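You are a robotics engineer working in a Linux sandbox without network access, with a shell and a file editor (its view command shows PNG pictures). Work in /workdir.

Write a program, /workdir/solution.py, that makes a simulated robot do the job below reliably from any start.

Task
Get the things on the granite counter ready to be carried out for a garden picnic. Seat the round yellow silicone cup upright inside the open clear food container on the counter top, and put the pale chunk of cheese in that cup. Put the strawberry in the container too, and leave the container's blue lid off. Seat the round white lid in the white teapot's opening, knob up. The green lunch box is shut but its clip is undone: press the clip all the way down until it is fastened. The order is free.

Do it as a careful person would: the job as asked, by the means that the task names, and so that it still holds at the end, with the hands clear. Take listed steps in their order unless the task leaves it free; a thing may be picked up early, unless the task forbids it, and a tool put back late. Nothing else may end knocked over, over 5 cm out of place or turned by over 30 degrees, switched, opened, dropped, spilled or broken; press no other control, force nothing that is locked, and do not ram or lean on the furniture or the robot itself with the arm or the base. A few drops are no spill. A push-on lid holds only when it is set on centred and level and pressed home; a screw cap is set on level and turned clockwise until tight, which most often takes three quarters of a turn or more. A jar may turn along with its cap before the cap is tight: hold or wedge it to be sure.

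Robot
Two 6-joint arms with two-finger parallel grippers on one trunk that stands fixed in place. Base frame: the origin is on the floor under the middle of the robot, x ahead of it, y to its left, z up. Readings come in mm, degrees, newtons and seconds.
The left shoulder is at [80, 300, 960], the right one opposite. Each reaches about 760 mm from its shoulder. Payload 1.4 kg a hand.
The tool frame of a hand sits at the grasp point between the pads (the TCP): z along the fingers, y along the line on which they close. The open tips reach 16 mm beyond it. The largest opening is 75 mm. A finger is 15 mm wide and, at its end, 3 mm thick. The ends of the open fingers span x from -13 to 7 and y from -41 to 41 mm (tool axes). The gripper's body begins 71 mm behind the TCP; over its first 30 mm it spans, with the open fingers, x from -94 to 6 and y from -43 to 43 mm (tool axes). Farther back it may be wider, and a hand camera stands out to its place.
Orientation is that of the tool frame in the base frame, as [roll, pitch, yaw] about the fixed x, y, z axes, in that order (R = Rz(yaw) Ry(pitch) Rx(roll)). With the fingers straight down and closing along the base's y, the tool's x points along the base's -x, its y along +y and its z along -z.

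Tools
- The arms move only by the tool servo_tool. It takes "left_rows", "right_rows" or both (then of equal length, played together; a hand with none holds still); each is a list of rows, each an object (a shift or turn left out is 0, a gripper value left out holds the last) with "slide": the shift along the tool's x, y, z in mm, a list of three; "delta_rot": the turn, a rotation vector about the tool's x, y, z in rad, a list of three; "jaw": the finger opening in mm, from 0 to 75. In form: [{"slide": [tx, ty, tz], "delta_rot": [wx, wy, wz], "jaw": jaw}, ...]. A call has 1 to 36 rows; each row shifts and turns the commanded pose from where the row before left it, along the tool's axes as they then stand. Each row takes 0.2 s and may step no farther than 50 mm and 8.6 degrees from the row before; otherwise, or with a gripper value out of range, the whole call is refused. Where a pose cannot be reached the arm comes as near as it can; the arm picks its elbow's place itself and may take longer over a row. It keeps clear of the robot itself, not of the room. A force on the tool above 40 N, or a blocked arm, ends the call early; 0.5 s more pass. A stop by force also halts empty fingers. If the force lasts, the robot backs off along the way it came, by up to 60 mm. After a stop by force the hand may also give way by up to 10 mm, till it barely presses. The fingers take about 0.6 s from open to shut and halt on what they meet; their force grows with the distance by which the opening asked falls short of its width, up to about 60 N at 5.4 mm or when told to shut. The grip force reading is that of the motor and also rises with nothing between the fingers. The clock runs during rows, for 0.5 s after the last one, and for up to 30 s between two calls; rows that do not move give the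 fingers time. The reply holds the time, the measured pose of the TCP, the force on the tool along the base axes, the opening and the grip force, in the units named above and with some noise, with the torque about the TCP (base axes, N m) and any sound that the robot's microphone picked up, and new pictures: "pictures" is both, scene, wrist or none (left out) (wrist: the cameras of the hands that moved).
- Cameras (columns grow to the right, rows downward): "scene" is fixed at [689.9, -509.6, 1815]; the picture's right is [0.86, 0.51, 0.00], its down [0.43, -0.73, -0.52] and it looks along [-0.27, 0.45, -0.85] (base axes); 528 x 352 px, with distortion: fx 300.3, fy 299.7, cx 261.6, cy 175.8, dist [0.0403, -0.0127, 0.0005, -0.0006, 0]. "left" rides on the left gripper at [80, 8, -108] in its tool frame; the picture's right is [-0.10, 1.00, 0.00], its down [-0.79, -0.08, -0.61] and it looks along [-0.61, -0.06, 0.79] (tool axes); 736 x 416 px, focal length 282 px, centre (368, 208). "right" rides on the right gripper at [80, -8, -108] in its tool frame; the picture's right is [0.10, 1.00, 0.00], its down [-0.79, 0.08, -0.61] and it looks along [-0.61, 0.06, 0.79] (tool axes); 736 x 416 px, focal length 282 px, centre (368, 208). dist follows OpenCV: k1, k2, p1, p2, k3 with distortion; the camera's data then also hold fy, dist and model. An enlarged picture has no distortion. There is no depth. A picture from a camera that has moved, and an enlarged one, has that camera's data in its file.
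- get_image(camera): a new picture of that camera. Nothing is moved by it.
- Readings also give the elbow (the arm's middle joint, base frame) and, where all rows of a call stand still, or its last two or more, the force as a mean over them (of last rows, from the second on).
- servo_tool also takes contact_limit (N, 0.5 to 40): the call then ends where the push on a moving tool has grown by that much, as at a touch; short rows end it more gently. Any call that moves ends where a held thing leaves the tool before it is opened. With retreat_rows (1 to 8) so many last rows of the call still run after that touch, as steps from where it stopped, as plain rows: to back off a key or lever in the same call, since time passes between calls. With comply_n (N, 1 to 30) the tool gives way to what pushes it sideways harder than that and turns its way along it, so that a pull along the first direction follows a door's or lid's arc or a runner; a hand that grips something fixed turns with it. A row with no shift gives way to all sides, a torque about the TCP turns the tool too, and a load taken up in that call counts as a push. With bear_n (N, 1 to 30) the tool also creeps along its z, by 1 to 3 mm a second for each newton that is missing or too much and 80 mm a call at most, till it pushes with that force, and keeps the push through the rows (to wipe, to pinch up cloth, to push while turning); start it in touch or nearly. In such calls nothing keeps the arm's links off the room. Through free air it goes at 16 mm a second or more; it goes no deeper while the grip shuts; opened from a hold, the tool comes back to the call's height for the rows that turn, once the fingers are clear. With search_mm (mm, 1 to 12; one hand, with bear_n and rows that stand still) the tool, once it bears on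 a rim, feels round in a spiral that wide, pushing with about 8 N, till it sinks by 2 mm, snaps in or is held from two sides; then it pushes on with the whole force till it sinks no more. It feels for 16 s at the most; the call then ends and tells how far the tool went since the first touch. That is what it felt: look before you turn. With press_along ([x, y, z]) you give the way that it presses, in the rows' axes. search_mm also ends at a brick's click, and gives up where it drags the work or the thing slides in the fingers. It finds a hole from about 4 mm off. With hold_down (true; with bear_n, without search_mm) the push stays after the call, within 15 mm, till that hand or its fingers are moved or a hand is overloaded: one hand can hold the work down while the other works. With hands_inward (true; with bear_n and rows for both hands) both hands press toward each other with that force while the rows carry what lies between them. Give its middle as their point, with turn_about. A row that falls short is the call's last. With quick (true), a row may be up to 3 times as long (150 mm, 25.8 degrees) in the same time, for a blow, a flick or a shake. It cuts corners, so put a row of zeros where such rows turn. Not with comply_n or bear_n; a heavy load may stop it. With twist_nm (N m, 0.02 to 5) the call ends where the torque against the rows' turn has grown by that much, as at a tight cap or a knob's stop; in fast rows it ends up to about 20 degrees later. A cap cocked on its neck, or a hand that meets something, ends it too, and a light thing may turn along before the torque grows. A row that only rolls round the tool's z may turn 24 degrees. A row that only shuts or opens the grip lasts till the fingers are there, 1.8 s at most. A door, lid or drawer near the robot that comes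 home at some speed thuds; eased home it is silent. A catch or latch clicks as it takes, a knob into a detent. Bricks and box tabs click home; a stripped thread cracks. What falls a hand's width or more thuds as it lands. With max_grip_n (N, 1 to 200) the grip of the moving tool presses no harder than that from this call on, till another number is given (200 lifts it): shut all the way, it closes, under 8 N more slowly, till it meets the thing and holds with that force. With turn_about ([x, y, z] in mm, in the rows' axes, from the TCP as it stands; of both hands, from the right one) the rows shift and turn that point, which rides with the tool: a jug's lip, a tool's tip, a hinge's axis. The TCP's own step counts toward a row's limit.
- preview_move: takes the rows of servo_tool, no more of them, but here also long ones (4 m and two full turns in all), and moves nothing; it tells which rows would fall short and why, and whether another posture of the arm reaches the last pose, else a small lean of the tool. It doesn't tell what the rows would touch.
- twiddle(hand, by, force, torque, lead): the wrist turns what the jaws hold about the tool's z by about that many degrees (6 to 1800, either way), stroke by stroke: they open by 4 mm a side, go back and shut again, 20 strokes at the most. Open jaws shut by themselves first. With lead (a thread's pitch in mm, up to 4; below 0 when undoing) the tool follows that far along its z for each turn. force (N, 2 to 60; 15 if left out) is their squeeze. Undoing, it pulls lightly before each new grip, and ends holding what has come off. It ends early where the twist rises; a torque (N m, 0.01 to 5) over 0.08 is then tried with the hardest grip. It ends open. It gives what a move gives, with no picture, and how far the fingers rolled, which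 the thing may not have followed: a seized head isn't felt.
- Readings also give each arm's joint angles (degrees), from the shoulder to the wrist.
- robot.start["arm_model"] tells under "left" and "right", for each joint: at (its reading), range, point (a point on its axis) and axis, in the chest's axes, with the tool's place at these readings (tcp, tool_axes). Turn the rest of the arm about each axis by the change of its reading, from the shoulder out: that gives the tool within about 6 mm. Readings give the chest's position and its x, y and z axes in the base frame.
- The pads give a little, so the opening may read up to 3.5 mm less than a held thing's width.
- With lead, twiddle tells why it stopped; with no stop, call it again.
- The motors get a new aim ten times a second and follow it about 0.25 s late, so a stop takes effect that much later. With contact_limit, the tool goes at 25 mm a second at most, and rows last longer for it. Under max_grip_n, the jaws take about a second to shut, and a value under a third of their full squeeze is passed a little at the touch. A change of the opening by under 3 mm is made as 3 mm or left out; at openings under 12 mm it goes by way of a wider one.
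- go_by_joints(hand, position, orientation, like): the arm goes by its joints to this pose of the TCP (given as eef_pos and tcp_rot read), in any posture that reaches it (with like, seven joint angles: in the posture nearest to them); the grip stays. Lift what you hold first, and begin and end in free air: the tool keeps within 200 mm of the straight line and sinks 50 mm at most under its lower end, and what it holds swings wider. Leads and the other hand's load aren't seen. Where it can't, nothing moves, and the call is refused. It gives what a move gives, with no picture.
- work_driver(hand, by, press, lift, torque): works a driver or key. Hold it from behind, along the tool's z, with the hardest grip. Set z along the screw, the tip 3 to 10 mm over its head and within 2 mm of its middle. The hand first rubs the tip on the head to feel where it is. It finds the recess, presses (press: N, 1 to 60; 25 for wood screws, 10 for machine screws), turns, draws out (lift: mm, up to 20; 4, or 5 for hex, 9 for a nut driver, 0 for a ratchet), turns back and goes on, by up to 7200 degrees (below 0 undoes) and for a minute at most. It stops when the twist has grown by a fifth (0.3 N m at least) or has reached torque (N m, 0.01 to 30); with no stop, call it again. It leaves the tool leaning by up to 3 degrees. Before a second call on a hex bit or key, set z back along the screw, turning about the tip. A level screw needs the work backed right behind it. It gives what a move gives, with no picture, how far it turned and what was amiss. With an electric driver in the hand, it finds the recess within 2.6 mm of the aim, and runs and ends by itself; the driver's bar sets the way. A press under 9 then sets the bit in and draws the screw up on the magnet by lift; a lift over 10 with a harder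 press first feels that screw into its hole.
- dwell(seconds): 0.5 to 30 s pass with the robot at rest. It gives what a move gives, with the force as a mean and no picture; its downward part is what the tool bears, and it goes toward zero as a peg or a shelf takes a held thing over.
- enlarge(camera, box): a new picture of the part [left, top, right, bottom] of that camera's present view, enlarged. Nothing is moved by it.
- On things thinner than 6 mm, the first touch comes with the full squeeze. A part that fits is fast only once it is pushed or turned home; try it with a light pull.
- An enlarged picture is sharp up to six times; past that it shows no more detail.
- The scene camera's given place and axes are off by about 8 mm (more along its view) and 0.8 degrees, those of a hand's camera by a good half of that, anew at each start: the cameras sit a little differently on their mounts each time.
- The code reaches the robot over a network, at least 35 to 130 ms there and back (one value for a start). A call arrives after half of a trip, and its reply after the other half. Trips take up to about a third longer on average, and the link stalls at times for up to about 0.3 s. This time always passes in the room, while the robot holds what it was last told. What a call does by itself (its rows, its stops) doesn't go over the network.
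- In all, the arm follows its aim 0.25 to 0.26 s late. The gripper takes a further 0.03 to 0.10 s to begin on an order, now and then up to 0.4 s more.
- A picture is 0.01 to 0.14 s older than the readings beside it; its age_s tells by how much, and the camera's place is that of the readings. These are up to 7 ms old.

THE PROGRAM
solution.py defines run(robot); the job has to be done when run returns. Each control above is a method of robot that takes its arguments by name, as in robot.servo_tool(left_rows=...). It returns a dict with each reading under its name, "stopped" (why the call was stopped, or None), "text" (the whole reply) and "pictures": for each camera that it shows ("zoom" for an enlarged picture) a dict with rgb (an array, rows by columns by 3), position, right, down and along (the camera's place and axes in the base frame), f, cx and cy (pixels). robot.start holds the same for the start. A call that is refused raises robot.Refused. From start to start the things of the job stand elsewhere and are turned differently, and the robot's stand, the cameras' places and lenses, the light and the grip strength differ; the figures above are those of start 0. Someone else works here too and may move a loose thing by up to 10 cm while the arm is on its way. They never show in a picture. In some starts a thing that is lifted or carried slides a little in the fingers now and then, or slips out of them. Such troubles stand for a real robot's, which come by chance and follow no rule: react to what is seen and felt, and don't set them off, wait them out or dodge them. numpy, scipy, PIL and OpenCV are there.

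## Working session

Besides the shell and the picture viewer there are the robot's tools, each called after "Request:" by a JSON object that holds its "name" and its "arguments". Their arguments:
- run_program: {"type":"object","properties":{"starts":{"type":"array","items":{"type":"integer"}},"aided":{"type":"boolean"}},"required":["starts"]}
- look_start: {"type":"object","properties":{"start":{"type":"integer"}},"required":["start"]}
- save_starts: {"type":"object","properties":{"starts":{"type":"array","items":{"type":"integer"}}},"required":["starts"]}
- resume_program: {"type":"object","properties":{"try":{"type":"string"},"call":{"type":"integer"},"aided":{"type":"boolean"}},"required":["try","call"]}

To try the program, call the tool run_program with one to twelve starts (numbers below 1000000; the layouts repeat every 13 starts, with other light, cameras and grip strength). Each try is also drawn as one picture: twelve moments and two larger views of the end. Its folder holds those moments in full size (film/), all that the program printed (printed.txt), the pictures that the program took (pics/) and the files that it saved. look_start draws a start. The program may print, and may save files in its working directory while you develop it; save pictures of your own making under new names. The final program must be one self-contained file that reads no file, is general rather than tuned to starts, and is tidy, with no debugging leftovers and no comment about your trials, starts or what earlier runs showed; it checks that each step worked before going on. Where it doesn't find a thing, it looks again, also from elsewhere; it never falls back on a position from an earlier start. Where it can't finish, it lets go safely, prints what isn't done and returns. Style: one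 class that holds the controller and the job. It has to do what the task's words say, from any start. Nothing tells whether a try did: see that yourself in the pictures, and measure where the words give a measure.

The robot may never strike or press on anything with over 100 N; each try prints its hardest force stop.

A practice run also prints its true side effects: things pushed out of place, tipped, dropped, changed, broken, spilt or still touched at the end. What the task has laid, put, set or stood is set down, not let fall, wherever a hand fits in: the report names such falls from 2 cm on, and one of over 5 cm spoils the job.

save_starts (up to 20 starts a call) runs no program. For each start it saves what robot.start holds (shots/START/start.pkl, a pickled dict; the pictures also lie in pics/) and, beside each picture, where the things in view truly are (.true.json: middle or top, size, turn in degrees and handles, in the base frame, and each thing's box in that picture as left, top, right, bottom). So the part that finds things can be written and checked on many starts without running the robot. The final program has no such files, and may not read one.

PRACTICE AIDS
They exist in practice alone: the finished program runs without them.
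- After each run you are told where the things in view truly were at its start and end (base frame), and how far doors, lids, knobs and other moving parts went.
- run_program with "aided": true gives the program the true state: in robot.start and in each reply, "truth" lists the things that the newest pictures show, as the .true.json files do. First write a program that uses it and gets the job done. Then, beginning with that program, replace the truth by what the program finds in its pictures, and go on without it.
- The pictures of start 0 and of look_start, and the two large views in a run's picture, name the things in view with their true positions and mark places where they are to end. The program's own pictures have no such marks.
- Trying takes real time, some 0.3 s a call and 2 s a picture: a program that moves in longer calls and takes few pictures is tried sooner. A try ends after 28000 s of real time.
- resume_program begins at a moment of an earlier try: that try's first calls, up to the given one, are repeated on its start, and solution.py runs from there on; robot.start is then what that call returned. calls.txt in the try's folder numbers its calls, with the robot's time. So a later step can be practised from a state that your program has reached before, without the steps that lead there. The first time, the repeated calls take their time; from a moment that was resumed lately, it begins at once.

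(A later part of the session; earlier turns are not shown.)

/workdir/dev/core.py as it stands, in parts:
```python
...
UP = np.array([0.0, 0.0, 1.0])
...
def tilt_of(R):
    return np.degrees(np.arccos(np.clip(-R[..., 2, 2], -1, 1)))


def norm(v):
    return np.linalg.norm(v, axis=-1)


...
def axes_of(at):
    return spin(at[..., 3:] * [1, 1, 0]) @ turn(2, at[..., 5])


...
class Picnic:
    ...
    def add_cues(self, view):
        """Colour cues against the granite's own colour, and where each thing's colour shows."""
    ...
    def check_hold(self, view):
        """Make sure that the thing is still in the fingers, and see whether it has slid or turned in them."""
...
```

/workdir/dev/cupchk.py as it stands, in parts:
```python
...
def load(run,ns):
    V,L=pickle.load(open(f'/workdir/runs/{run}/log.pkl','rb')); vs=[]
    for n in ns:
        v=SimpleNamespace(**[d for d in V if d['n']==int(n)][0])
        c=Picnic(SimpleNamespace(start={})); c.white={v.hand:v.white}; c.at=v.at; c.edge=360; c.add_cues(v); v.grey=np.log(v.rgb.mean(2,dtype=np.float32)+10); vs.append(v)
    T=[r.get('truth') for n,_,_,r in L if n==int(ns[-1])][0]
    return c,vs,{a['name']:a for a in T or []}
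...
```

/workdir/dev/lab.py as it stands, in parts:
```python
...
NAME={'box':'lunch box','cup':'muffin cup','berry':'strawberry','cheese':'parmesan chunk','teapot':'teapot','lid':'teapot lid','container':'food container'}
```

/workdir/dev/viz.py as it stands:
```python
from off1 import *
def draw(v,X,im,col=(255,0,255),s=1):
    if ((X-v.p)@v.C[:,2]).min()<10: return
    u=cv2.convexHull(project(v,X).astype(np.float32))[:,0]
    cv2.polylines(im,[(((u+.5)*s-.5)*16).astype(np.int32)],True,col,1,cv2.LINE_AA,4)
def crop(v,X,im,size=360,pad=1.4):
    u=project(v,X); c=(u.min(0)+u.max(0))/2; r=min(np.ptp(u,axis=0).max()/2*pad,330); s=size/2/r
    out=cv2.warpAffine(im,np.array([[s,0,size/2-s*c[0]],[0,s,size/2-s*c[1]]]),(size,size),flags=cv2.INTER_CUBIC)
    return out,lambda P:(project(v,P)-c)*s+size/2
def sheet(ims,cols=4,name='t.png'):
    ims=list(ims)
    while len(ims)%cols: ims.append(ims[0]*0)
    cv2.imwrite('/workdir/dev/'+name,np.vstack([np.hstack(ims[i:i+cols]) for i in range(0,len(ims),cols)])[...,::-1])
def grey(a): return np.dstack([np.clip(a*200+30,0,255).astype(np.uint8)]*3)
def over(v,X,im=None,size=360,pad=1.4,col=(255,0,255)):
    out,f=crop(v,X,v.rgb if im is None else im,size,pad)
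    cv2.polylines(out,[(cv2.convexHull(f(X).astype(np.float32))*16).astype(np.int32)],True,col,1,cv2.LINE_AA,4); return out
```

```bash
cd /workdir; for s in 53 56; do echo == $s; awk '/mark berry/,/TROUBLE the cup/' runs/061_start$s/log.txt | grep -v "look\|take cup" | cut -c1-190; done
```

```text
== 53
mark berry call 104
cup namespace(risk=np.float64(7.596174284163368), hand='left', pinch=np.int64(18), yaw=np.float64(140.0), goal=array([605.2, -68.8, 931.6,   4.3,  -1.1,  91.7]))
relay 2.918381769572405 [ 557.7   44.4  916.     0.     0.  -166.2]
   shut cup gap 4.2 6.6 TRUE [634.  79. 931.] -8.0 5
   hold [-2.2  0.  -2.7  0.   3.8  0.   0.2]
   in hand cup [632.9  80.5 969.1] [   0.8   -0.2 -128.6] d [-2.9  0.6  3.2] sup 0.91 fill 0.78 gap 4.2 6.6 TRUE [633.  79. 968.] -8.0 6
   put risk 0.2183413961713486 None
   hold [-0.   0.  -0.   0.   0.7  0.   0.2]
   in hand cup [513.8  70.2 979.1] [   2.9    5.  -139.2] d [-0.3  0.3  0.1] sup 0.98 fill 0.77 gap 4.2 6.5 TRUE [514.  67. 978.] -19.0 3
   host cup gap 4.2 6.5 TRUE [514.  67. 978.] -19.0 3
   hold [ 0.1  0.   0.1  0.  -0.1  0.   0.2]
   in hand cup [557.7  43.7 961.4] [  -2.    -2.7 -140.2] d [ 0.1 -0.  -0.1] sup 0.98 fill 0.77 gap 4.2 6.2 TRUE [558.  41. 961.] -20.0 9
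   host cup gap 4.2 6.2 TRUE [558.  41. 961.] -20.0 9
   hold [ 0.1  0.   0.1  0.  -0.3  0.   0.2]
   in hand cup [557.6  43.8 944.8] [  -1.3   -1.6 -140.3] d [ 0.2 -0.1 -0.1] sup 0.97 fill 0.77 gap 4.2 6.7 TRUE [558.  41. 944.] -20.0 7
   host cup gap 4.2 6.7 TRUE [558.  41. 944.] -20.0 7
   down cup [557.7  44.4 932.3] [  -0.4   -0.6 -140.3] d [ 0.2 -0.1  1.1] sup 0.00 gap 4.2 6.9 TRUE [558.  41. 932.] -20.0 7
cup namespace(risk=np.float64(2.3113907866405823), hand='right', pinch=np.int64(16), yaw=np.float64(150.0), goal=array([618.1, -66.7, 928.2,   4.5,   4.6, 128.9]))
   shut cup gap 4.2 7.4 TRUE [559.  44. 931.] -18.0 3
   hold [-2.5  0.  -2.9  0.   3.2  0.   0.2]
   in hand cup [559.4  40.3 969.4] [ -0.3  -1.1 149. ] d [-2.5 -1.3  3.4] sup 0.78 fill 0.75 gap 4.2 7.5 TRUE [559.  44. 969.] -18.0 5
   put risk 3.661707409446482 [-6.6  6.5 17.8]
   hold [ 0.2  0.   0.2  0.  -0.2  0.   0.2]
   in hand cup [ 598.6 -110.9 1022.3] [ -5.5   1.6 169.6] d [ 0.1  0.1 -0.2] sup 0.90 fill 0.75 gap 4.2 7.7 TRUE [ 598. -107. 1021.] 3.0 3
   host container [617.7 -63.1 942.8] [  0.    0.  173.7] d [0.5 0.3 0. ] sup 0.88 fill 0.78 gap 4.2 7.7 TRUE [617. -63. 943.] 173.0 0
   hold [-0.2  0.  -0.2  0.   0.1  0.   0.2]
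   in hand cup [ 621.1  -67.1 1013.8] [ -1.6  -1.9 170.4] d [-0.1 -0.1  0.2] sup 0.85 fill 0.74 gap 4.2 7.2 TRUE [ 620.  -63. 1013.] 4.0 5
   host container [617.6 -63.6 942.8] [  0.    0.  173.5] d [ 0.4 -0.2  0. ] sup 0.92 fill 0.79 gap 4.2 7.2 TRUE [617. -63. 943.] 173.0 0
   hold [ 0.3  0.   0.4  0.  -0.7  0.   0.2]
   in hand cup [623.6 -68.9 973.2] [ -2.    2.1 170.2] d [ 0.2  0.4 -0.5] sup 0.96 fill 0.74 gap 4.2 7.4 TRUE [622. -65. 972.] 3.0 0
   host container [617.  -61.7 942.8] [  0.    0.  175.1] d [-0.2  1.7  0. ] sup 0.77 fill 0.73 gap 4.2 7.4 TRUE [617. -63. 943.] 173.0 0
   down cup [623.7 -69.4 946.7] [ -3.    4.9 170.2] d [-0.7  0.4 -0.3] sup 0.00 gap 4.2 7.6 TRUE [622. -66. 945.] 3.0 3
   check container [618.8 -64.3 942.8] [  0.    0.  173.4] d [ 1.6 -0.9  0. ] sup 0.74 TRUE [618. -63. 943.] 174.0 0
   check cup [639.7 -75.2 929.2] [  0.    0.  169.5] d [15.8 -4.1 -4. ] sup 0.38 fill 0.83 TRUE [642. -81. 944.] 43.0 69
   check free cup [650.3 -68.5 921.3] [ 18.1  15.3 169.5] d [ 22.4   7.3 -10.7] sup 0.56 TRUE [642. -81. 944.] 43.0 69
   check container [618.6 -64.  942.8] [  0.    0.  173.4] d [-0.1  0.3  0. ] sup 0.85 TRUE [618. -63. 943.] 174.0 0
   check cup [640.6 -83.1 929.2] [  0.    0.  169.6] d [ 16.8 -12.3  -4. ] sup 0.23 fill 0.91 TRUE [642. -81. 944.] 43.0 69
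   check free cup [642.3 -79.7 924.2] [ 21.4   2.2 169.6] d [18.  -3.3 -8. ] sup 0.56 TRUE [642. -81. 944.] 43.0 69
TROUBLE the cup did not stay where it was put
== 56
mark berry call 99
cup namespace(risk=np.float64(1.4837887758744208), hand='right', pinch=np.int64(17), yaw=np.float64(290.0), goal=array([614.6, -61.7, 926.2,  -1.7,   3.9, -90. ]))
   shut cup gap 4.1 10.4 TRUE [493.  98. 932.] 97.0 2
   hold [-0.3  0.  -0.3  0.   1.2  0.   0.2]
   in hand cup [491.7 100.4 966.3] [  1.7  -2.  -69.6] d [-0.7 -0.4  0.4] sup 0.62 fill 0.73 gap 3.8 9.8 TRUE [493.  99. 966.] 98.0 5
   put risk 1.600886771236441 [18.4  9.2 12.7]
   hold [-0.1  0.  -0.2  0.   0.5  0.   0.3]
   in hand cup [ 567.8  -87.3 1034.3] [ -3.8   0.2 -75.2] d [-0.3 -0.2  0.2] sup 0.79 fill 0.68 gap 3.8 9.4 TRUE [ 570.  -88. 1034.] 92.0 5
   host container [620.9 -80.7 942.8] [ 0.   0.  93.8] d [ 1.5 -0.2  0. ] sup 0.85 fill 0.80 gap 3.8 9.4 TRUE [619. -80. 943.] -85.0 0
   hold [-0.2  0.  -0.2  0.   1.1  0.   0.2]
   in hand cup [ 608.6  -62.6 1006.9] [ -1.8  -2.7 -74.7] d [-0.7 -0.3  0.2] sup 0.79 fill 0.71 gap 3.8 9.1 TRUE [ 611.  -63. 1006.] 92.0 7
   host container [620.5 -80.8 942.8] [ 0.   0.  93.5] d [ 1.1 -0.3  0. ] sup 0.00 fill 0.73 gap 3.8 9.1 TRUE [619. -80. 943.] -85.0 0
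   hold [ 1.5  0.   1.8  0.  -3.8  0.   0.2]
   in hand cup [610.  -59.2 967.1] [ -1.2  -3.5 -76.8] d [ 2.2  1.3 -2.1] sup 0.86 fill 0.56 gap 3.8 8.8 TRUE [611. -61. 969.] 91.0 5
   host container [619.9 -80.8 942.8] [ 0.   0.  93.8] d [ 0.5 -0.3  0. ] sup 0.86 fill 0.78 gap 3.8 8.8 TRUE [619. -80. 943.] -85.0 0
   down cup [609.  -63.1 940.3] [ -3.1   3.2 -75.9] d [-0.5 -0.9 -1.6] sup 0.00 gap 3.8 9.6 TRUE [610. -64. 941.] 93.0 4
   check container [619.5 -80.1 942.8] [ 0.   0.  94.7] d [0.1 0.4 0. ] sup 0.89 TRUE [619. -80. 943.] -85.0 0
   check cup [615.6 -58.6 933.2] [  0.    0.  -75.9] d [7.3 4.9 0. ] sup 0.45 fill 0.77 TRUE [611. -50. 944.] 123.0 69
   check free cup [613.5 -52.  936.1] [-29.8  -2.3 -75.9] d [5.7 3.9 4.9] sup 0.63 TRUE [611. -50. 944.] 123.0 69
TROUBLE the cup did not stay where it was put
```

```bash
cd /workdir/dev; grep -B2 -A1 "down cup" ../runs/061_start53/log.txt ../runs/061_start56/log.txt ../runs/061_start55/log.txt ../runs/061_start60/log.txt | grep -c . ; cat > rel.py <<'E'
from lab import *
import sys,glob
# truth round each release of a thing
name=sys.argv[1]
for f in sorted(sum([glob.glob(f'/workdir/runs/{r}/log.pkl') for r in sys.argv[2:]],[])):
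    V,L=pickle.load(open(f,'rb'))
    for a,b in zip(V,V[1:]):
        if a['held'] and a['held']['name']==name and not b['held']:
            n=a['n']; h=a['hand']; s=''
            for m,nm,kw,r in L[n-1:n+5]:
                T={t['name']:t for t in r.get('truth',[])}; t=T.get(NAME[name])
                if m==n: c0=np.array(t['centre']) if t else 0; s+=f"z{c0[2] if t else 0:.0f} "
                if t: s+=f" [g{r[h+'_finger_gap']:.0f} {(np.array(t['centre'])-c0).astype(int)} t{t['tilt']}]".replace('  ',' ')
            p,R=a['poses'][h]
            print(f.split('/')[3][:3]+f.split('/')[3][9:],n,f'tilt{tilt_of(R):.0f}',s)
E
python3 rel.py cup '061_*' '057_*'
```

```text
44Traceback (most recent call last):
  File "/workdir/dev/rel.py", line 13, in <module>
    if t: s+=f" [g{r[h+'_finger_gap']:.0f} {(np.array(t['centre'])-c0).astype(int)} t{t['tilt']}]".replace('  ',' ')
                   ~^^^^^^^^^^^^^^^^^
KeyError: 'right_finger_gap'
```

```bash
cd /workdir/dev; sed -i "s/r\[h+'_finger_gap'\]:.0f/r.get(h+'_finger_gap',0):.0f/; s/L\[n-1:n+5\]/L[n-1:n+4]/; s/if t: s+=f\" \[g/if t and m>n: s+=f\" [g/" rel.py; python3 rel.py cup '061_*' '057_*' | cut -c1-170
```

```text
05740 130 tilt45 z939  [g15 [-1 -3 -5] t0] [g15 [-1 -3 -5] t0] [g15 [-1 -3 -5] t0] [g15 [-1 -3 -5] t0]
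05741 130 tilt37 z937  [g15 [ 1 10 1] t12] [g15 [ 1 10 1] t13] [g15 [ 2 11 -1] t7] [g15 [ 2 11 -1] t7]
05742 184 tilt43 z942  [g14 [ 1 -1 -8] t0] [g14 [ 1 -1 -8] t0] [g14 [ 1 -1 -8] t0] [g14 [ 1 -1 -8] t0]
05743 253 tilt45 z941  [g14 [ 1 -1 -7] t0] [g14 [ 1 -1 -7] t0] [g14 [ 1 -1 -7] t0] [g14 [ 1 -1 -7] t0]
05744 122 tilt50 z938  [g13 [ 4 3 -4] t0] [g13 [ 3 2 -4] t0] [g13 [ 3 2 -4] t0] [g13 [ 3 2 -4] t0]
05745 115 tilt33 z937  [g14 [ 0 -1 -3] t0] [g14 [ 0 -1 -3] t0] [g14 [ 0 -1 -3] t0] [g14 [ 0 -1 -3] t0]
05747 132 tilt45 z937  [g15 [-1 1 -3] t2] [g15 [ 0 1 -3] t0] [g15 [ 0 1 -3] t0] [g15 [ 0 1 -3] t0]
05750 136 tilt49 z946  [g15 [ -1 -1 -12] t0] [g15 [ -1 -1 -12] t0] [g15 [ -1 -1 -12] t0] [g15 [ -1 -1 -12] t0]
05751 182 tilt35 z932  [g15 [ 1 0 -2] t0] [g15 [ 0 -2 -2] t1] [g15 [ 0 -2 -2] t0] [g15 [ 0 -2 -2] t0]
05751 219 tilt49 z941  [g13 [ 2 -1 -7] t0] [g13 [ 2 -1 -7] t0] [g13 [ 2 -1 -7] t0] [g13 [ 2 -1 -7] t0]
05764 166 tilt29 z932  [g14 [ 1 0 -2] t0] [g14 [ 0 -1 -2] t0] [g14 [ 0 -1 -2] t0] [g14 [ 0 -1 -2] t0]
05764 192 tilt61 z946  [g12 [ 3  2 -12] t0] [g12 [ 2  1 -12] t0] [g12 [ 2  1 -12] t0] [g12 [ 2  1 -12] t0]
06153 129 tilt49 z932  [g14 [ 2 0 -2] t0] [g14 [ 2 0 -2] t0] [g14 [ 2 0 -2] t0] [g14 [ 2 0 -2] t0]
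06153 160 tilt42 z945  [g14 [ 20 -16 -1] t69] [g14 [ 20 -15 -1] t69] [g14 [ 20 -15 -1] t69] [g14 [ 20 -15 -1] t69]
06154 164 tilt47 z940  [g15 [10 3 -5] t3] [g15 [10 3 -5] t3] [g15 [10 3 -5] t3] [g15 [10 3 -5] t3]
06155 121 tilt47 z943  [g12 [21 -3 1] t40] [g12 [20 -3 1] t40] [g12 [20 -3 1] t40] [g12 [20 -3 1] t40]
06155 154 tilt30 z931  [g15 [ 1 1 -1] t0] [g15 [ 0 0 -1] t0] [g15 [ 0 0 -1] t0] [g15 [ 0 0 -1] t0]
06155 189 tilt43 z942  [g14 [ 6 -6 -8] t2] [g14 [ 6 -6 -8] t2] [g14 [ 6 -6 -8] t2] [g14 [ 6 -6 -8] t2]
06156 123 tilt39 z941  [g14 [ 1 13 3] t69] [g14 [ 1 14 3] t69] [g14 [ 1 14 3] t69] [g14 [ 1 14 3] t69]
06157 128 tilt40 z949  [g15 [ 0  0 -15] t2] [g15 [ 0  0 -15] t2] [g15 [ 0  0 -15] t2] [g15 [ 0  0 -15] t2]
06158 128 tilt31 z938  [g12 [ 0 1 -4] t0] [g12 [ 0 1 -4] t0] [g12 [ 0 1 -4] t0] [g12 [ 0 1 -4] t0]
06159 138 tilt27 z945  [g13 [ 1  1 -11] t0] [g13 [ 1  0 -11] t0] [g13 [ 1  0 -11] t0] [g13 [ 1  0 -11] t0]
06160 148 tilt46 z942  [g15 [1 3 2] t69] [g15 [1 3 2] t69] [g15 [1 3 2] t69] [g15 [1 3 2] t69]
06160 234 tilt50 z959  [g15 [ -3  1 -17] t28] [g15 [ -2  2 -18] t22] [g15 [ -1  7 -21] t14] [g15 [ -1  6 -21] t13]
06160 270 tilt37 z946  [g18 [ 7 -2 -12] t0] [g18 [ 7 -2 -12] t0] [g18 [ 7 -2 -12] t0] [g25 [ 7 -2 -12] t0]
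06161 317 tilt47 z940  [g14 [ 0 -1 -6] t0] [g14 [ 0 -1 -6] t0] [g14 [ 0 -1 -6] t0] [g14 [ 0 -1 -6] t0]
06162 135 tilt29 z946  [g15 [ 2 -5 -12] t0] [g15 [ 2 -5 -12] t0] [g15 [ 2 -5 -12] t0] [g15 [ 2 -5 -12] t0]
06165 120 tilt26 z944  [g15 [ 1 -3 -10] t0] [g15 [ 1 -3 -10] t0] [g15 [ 1 -3 -10] t0] [g15 [ 1 -3 -10] t0]
06177 179 tilt32 z932  [g15 [ 1 0 -2] t0] [g15 [-4 -4 -1] t3] [g15 [-4 -5 -2] t0] [g15 [-4 -5 -2] t0]
06177 209 tilt54 z942  [g13 [ 1 1 -8] t0] [g13 [ 1 1 -8] t0] [g13 [ 1 1 -8] t0] [g13 [ 1 1 -8] t0]
```

```bash
cd /workdir/dev; cat > v5.py <<'E'
from viz import *
# zoom on the held thing: RUN:n ...
ims=[]
for a in sys.argv[1:]:
    run,ns=a.split(':'); V=pickle.load(open(f'/workdir/runs/{run}/log.pkl','rb'))[0]
    for n in ns.split(','):
        v=SimpleNamespace(**min(V,key=lambda d:abs(d['n']-int(n)))); im=v.rgb.copy()
        im=cv2.resize(im[30:270,230:510],None,fx=1.4,fy=1.4,interpolation=cv2.INTER_CUBIC)
        cv2.putText(im,run[:3]+run[9:]+':'+str(v.n),(4,22),0,.7,(255,0,0),2); ims.append(im)
sheet(ims,4)
E
python3 v5.py 061_start53:160 061_start56:123 061_start60:148 061_start55:121 061_start57:128 061_start59:138 061_start62:135 061_start65:120; python3 - <<'E'
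from lab import *
for run,n in (('061_start53',160),('061_start56',123),('061_start60',148),('061_start55',121),('061_start54',164),('057_start41',130),('061_start57',128),('061_start59',138),('061_start62',135),('061_start65',120),('057_start50',136),('057_start64',192),('057_start42',184)):
    V,L=pickle.load(open(f'/workdir/runs/{run}/log.pkl','rb')); v=[d for d in V if d['n']==n][0]; h=v['hand']; p,R=v['poses'][h]; H=v['held']
    c=p+R@H['place']; out=(c-p)*[1,1,0]; y=R[:,1]*np.sign(R[:,1]@out); y=y*[1,1,0]/norm(y[:2]); x=np.cross(y,UP)
    def T(k,w): return np.array([t for t in L[k-1][3]['truth'] if t['name']==NAME[w]][0]['centre'])
    d=T(n+1,'cup')-T(n,'cup'); A=axes_of(v['at']['container']); b=T(n,'berry')-T(n,'cup')
    print(run,'kick away',round(d@y),'side',round(d@x),'| cup in cont',((T(n,'cup')-T(n,'container'))@A)[:2].round(),'away dir',(y@A)[:2],'berry',round(b@y),round(b@x),'gap',v['gaps'][h],L[n-2][3][h+'_gripper_force'],'place',H['place'].round())
E
```

```text
061_start53 kick away 22 side 13 | cup in cont [-5.  2.] away dir [-1.  0.] berry 33 -27 gap 4.2 7.6 place [ 25. -19.  34.]
061_start56 kick away 12 side 4 | cup in cont [17.  8.] away dir [1.  0.1] berry -49 22 gap 3.8 9.6 place [25. 19. 38.]
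061_start60 kick away -1 side -3 | cup in cont [24. -5.] away dir [ 0.8 -0.6] berry -39 18 gap 5.2 7.6 place [ 26. -19.  32.]
061_start55 kick away 7 side -20 | cup in cont [-19.   6.] away dir [-1.   0.3] berry -40 -13 gap 2.0 10.4 place [ 30. -19.  34.]
061_start54 kick away 10 side -2 | cup in cont [ 16. -14.] away dir [ 1. -0.] berry -33 -32 gap 5.0 8.1 place [25. 19. 35.]
057_start41 kick away 9 side -4 | cup in cont [1. 6.] away dir [0.6 0.8] berry 0 45 gap 5.2 7.5 place [21. 19. 36.]
061_start57 kick away 0 side 0 | cup in cont [-1.  7.] away dir [1.  0.2] berry 23 32 gap 4.5 9.3 place [21. 19. 37.]
061_start59 kick away -1 side -1 | cup in cont [-16.   5.] away dir [-0.9 -0.3] berry -36 -22 gap 2.9 8.5 place [ 10. -19.  40.]
061_start62 kick away 5 side 0 | cup in cont [-13.  -7.] away dir [ 0.3 -0.9] berry 17 -46 gap 4.5 7.3 place [ 15. -19.  40.]
061_start65 kick away 1 side 3 | cup in cont [19. 12.] away dir [ 1.  -0.1] berry -35 23 gap 4.9 6.1 place [-1. 19. 48.]
057_start50 kick away -1 side -1 | cup in cont [16. -2.] away dir [1.  0.1] berry -36 16 gap 4.8 4.9 place [32. 19. 30.]
057_start64 kick away 0 side -4 | cup in cont [-21.  -3.] away dir [-0.8  0.7] berry -59 27 gap 1.6 9.4 place [ 38. -19.  27.]
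057_start42 kick away 1 side -1 | cup in cont [-17.   4.] away dir [-1.   0.2] berry -38 -11 gap 3.9 7.2 place [ 22. -19.  39.]
```

View /workdir/dev/t.png

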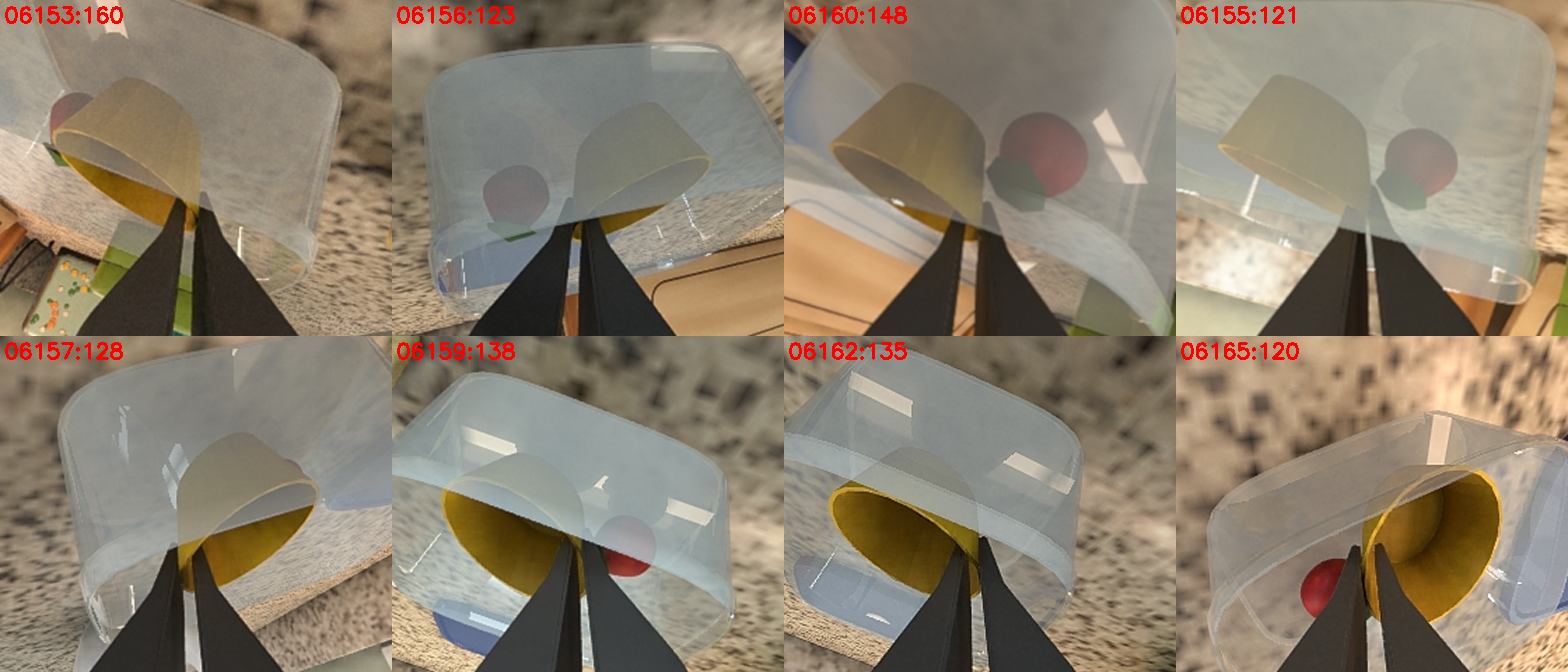

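```bash
cd /workdir/dev; cat > sq.py <<'E'
from lab import *
import sys,glob,io,contextlib,re
np.set_printoptions(precision=2)
class Off(Picnic):
    def __init__(s): s.white={}; s.at={}; s.held=None; s.edge=300
    def pose(s,h): return s.P[h]
    def gap(s,h): return s.G[h]
    def feels_held(s): return True
    def debug(s,tag,name,at=None,support=None,was=None,view=None): s.sup=support
out=[]
for f in sorted(sum([glob.glob(f'/workdir/runs/{r}_start*/log.pkl') for r in sys.argv[1:]],[])):
    V,L=pickle.load(open(f,'rb')); c=Off(); S=[]
    for d in V:
        if d['held'] and d['held']['name']=='cup' and d['sure'] and d['hand']==d['held']['hand'] and len(S)<3:
            v=SimpleNamespace(**d); c.P,c.G,c.at=d['poses'],d['gaps'],d['at']; c.white[v.hand]=d['white']; c.add_cues(v); c.held=SimpleNamespace(**{**d['held'],'support':0})
            b=io.StringIO()
            with contextlib.redirect_stdout(b): c.check_hold(v)
            S.append((L[d['n']-2][3].get(v.hand+'_gripper_force',np.nan),float(b.getvalue().strip().rstrip(']').split()[-1]),c.G[v.hand]))
    if S: out.append(tuple(np.nanmedian(S,0).round(2).tolist()))
print(sorted(out))
E
python3 sq.py 057 061; cat ../runs/061_start53/calls.txt | sed -n 158,163p | cut -c1-250
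```

```text
[(5.0, 0.18, 4.0), (5.1, 0.19, 4.8), (5.9, 0.2, 4.9), (6.4, 0.22, 3.9), (6.5, 0.17, 4.2), (6.5, 0.23, 5.2), (7.1, 0.23, 1.9), (7.2, 0.25, 4.8), (7.3, 0.21, 4.9), (7.3, 0.23, 5.0), (8.0, 0.23, 5.2), (8.1, 0.2, 4.5), (8.4, 0.22, 2.9), (8.4, 0.25, 5.0), (8.6, 0.19, 2.7), (8.8, 0.22, 4.0), (9.3, 0.25, 4.9), (9.4, 0.25, 3.8), (9.7, 0.26, 4.5), (10.0, 0.23, 3.4), (10.3, 0.26, 2.0), (11.2, 0.24, 4.3)]
158 304.9 s servo_tool
159 305.7 s servo_tool
160 305.9 s get_image
161 308.4 s servo_tool
162 309.4 s servo_tool
163 310.4 s servo_tool
```

```bash
cd /workdir && wc -l dev/core.py && ls dev runs | head -150
```

```text
1621 dev/core.py
dev:
__pycache__
a.txt
b.txt
ba0.pkl
ba0.py
ba1.pkl
ba1.py
ba10.pkl
ba11.pkl
ba12.pkl
ba13.pkl
ba16.pkl
ba2.pkl
ba2.py
ba25.pkl
ba3.pkl
ba4.pkl
ba5.pkl
ba6.pkl
ba7.pkl
ba8.pkl
ba9.pkl
bl1.py
cache
clipstat.py
col.py
core.py
core_v7.py
core_v8.py
core_v9.py
ctl.py
cuechk.py
cupchk.py
dig.py
dq.py
drift.py
e1.py
e10.py
e11.py
e12.py
e13.py
e14.py
e2.py
e3.py
e4.py
e5.py
e9.py
ed.py
feel.py
fit0.py
full_wrapper.py
geo.py
holdchk.py
lab.py
lag.py
lash.py
lead.py
lidchk.py
lidchk2.py
make.py
mount.py
off1.py
old
pathchk.py
plan1.py
plan2.py
plan3.py
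plan4.py
putstat.py
reg1.py
reg2.py
reg3.py
reg4.py
rel.py
replay.py
resid.py
rows.py
showlog.py
slit.py
solution_051.py
sq.py
svy.py
t.png
t1.py
tile.py
top.py
tp.py
tr.py
truepose.pkl
v1.py
v2.py
v3.py
v4.py
v5.py
v6.py
viz.py

runs:
002_start1
003_start0
004_start9
005_start0
005_start12
005_start3
005_start9
006_start1
006_start10
006_start11
006_start13
006_start16
006_start2
006_start25
006_start4
006_start5
006_start6
006_start7
006_start8
007_start0
008_start0
009_start0
010_start0
011_start0
012_start0
013_start0
014_start0
015_start0
016_start0
017_start0
018_start1
018_start12
018_start17
018_start20
018_start3
019_start0
020_start0
021_start1
021_start12
021_start20
021_start3
022_start12
023_start20
024_start12
025_start12
026_start12
027_start0
028_start0
028_start9
029_start9
030_start9
```

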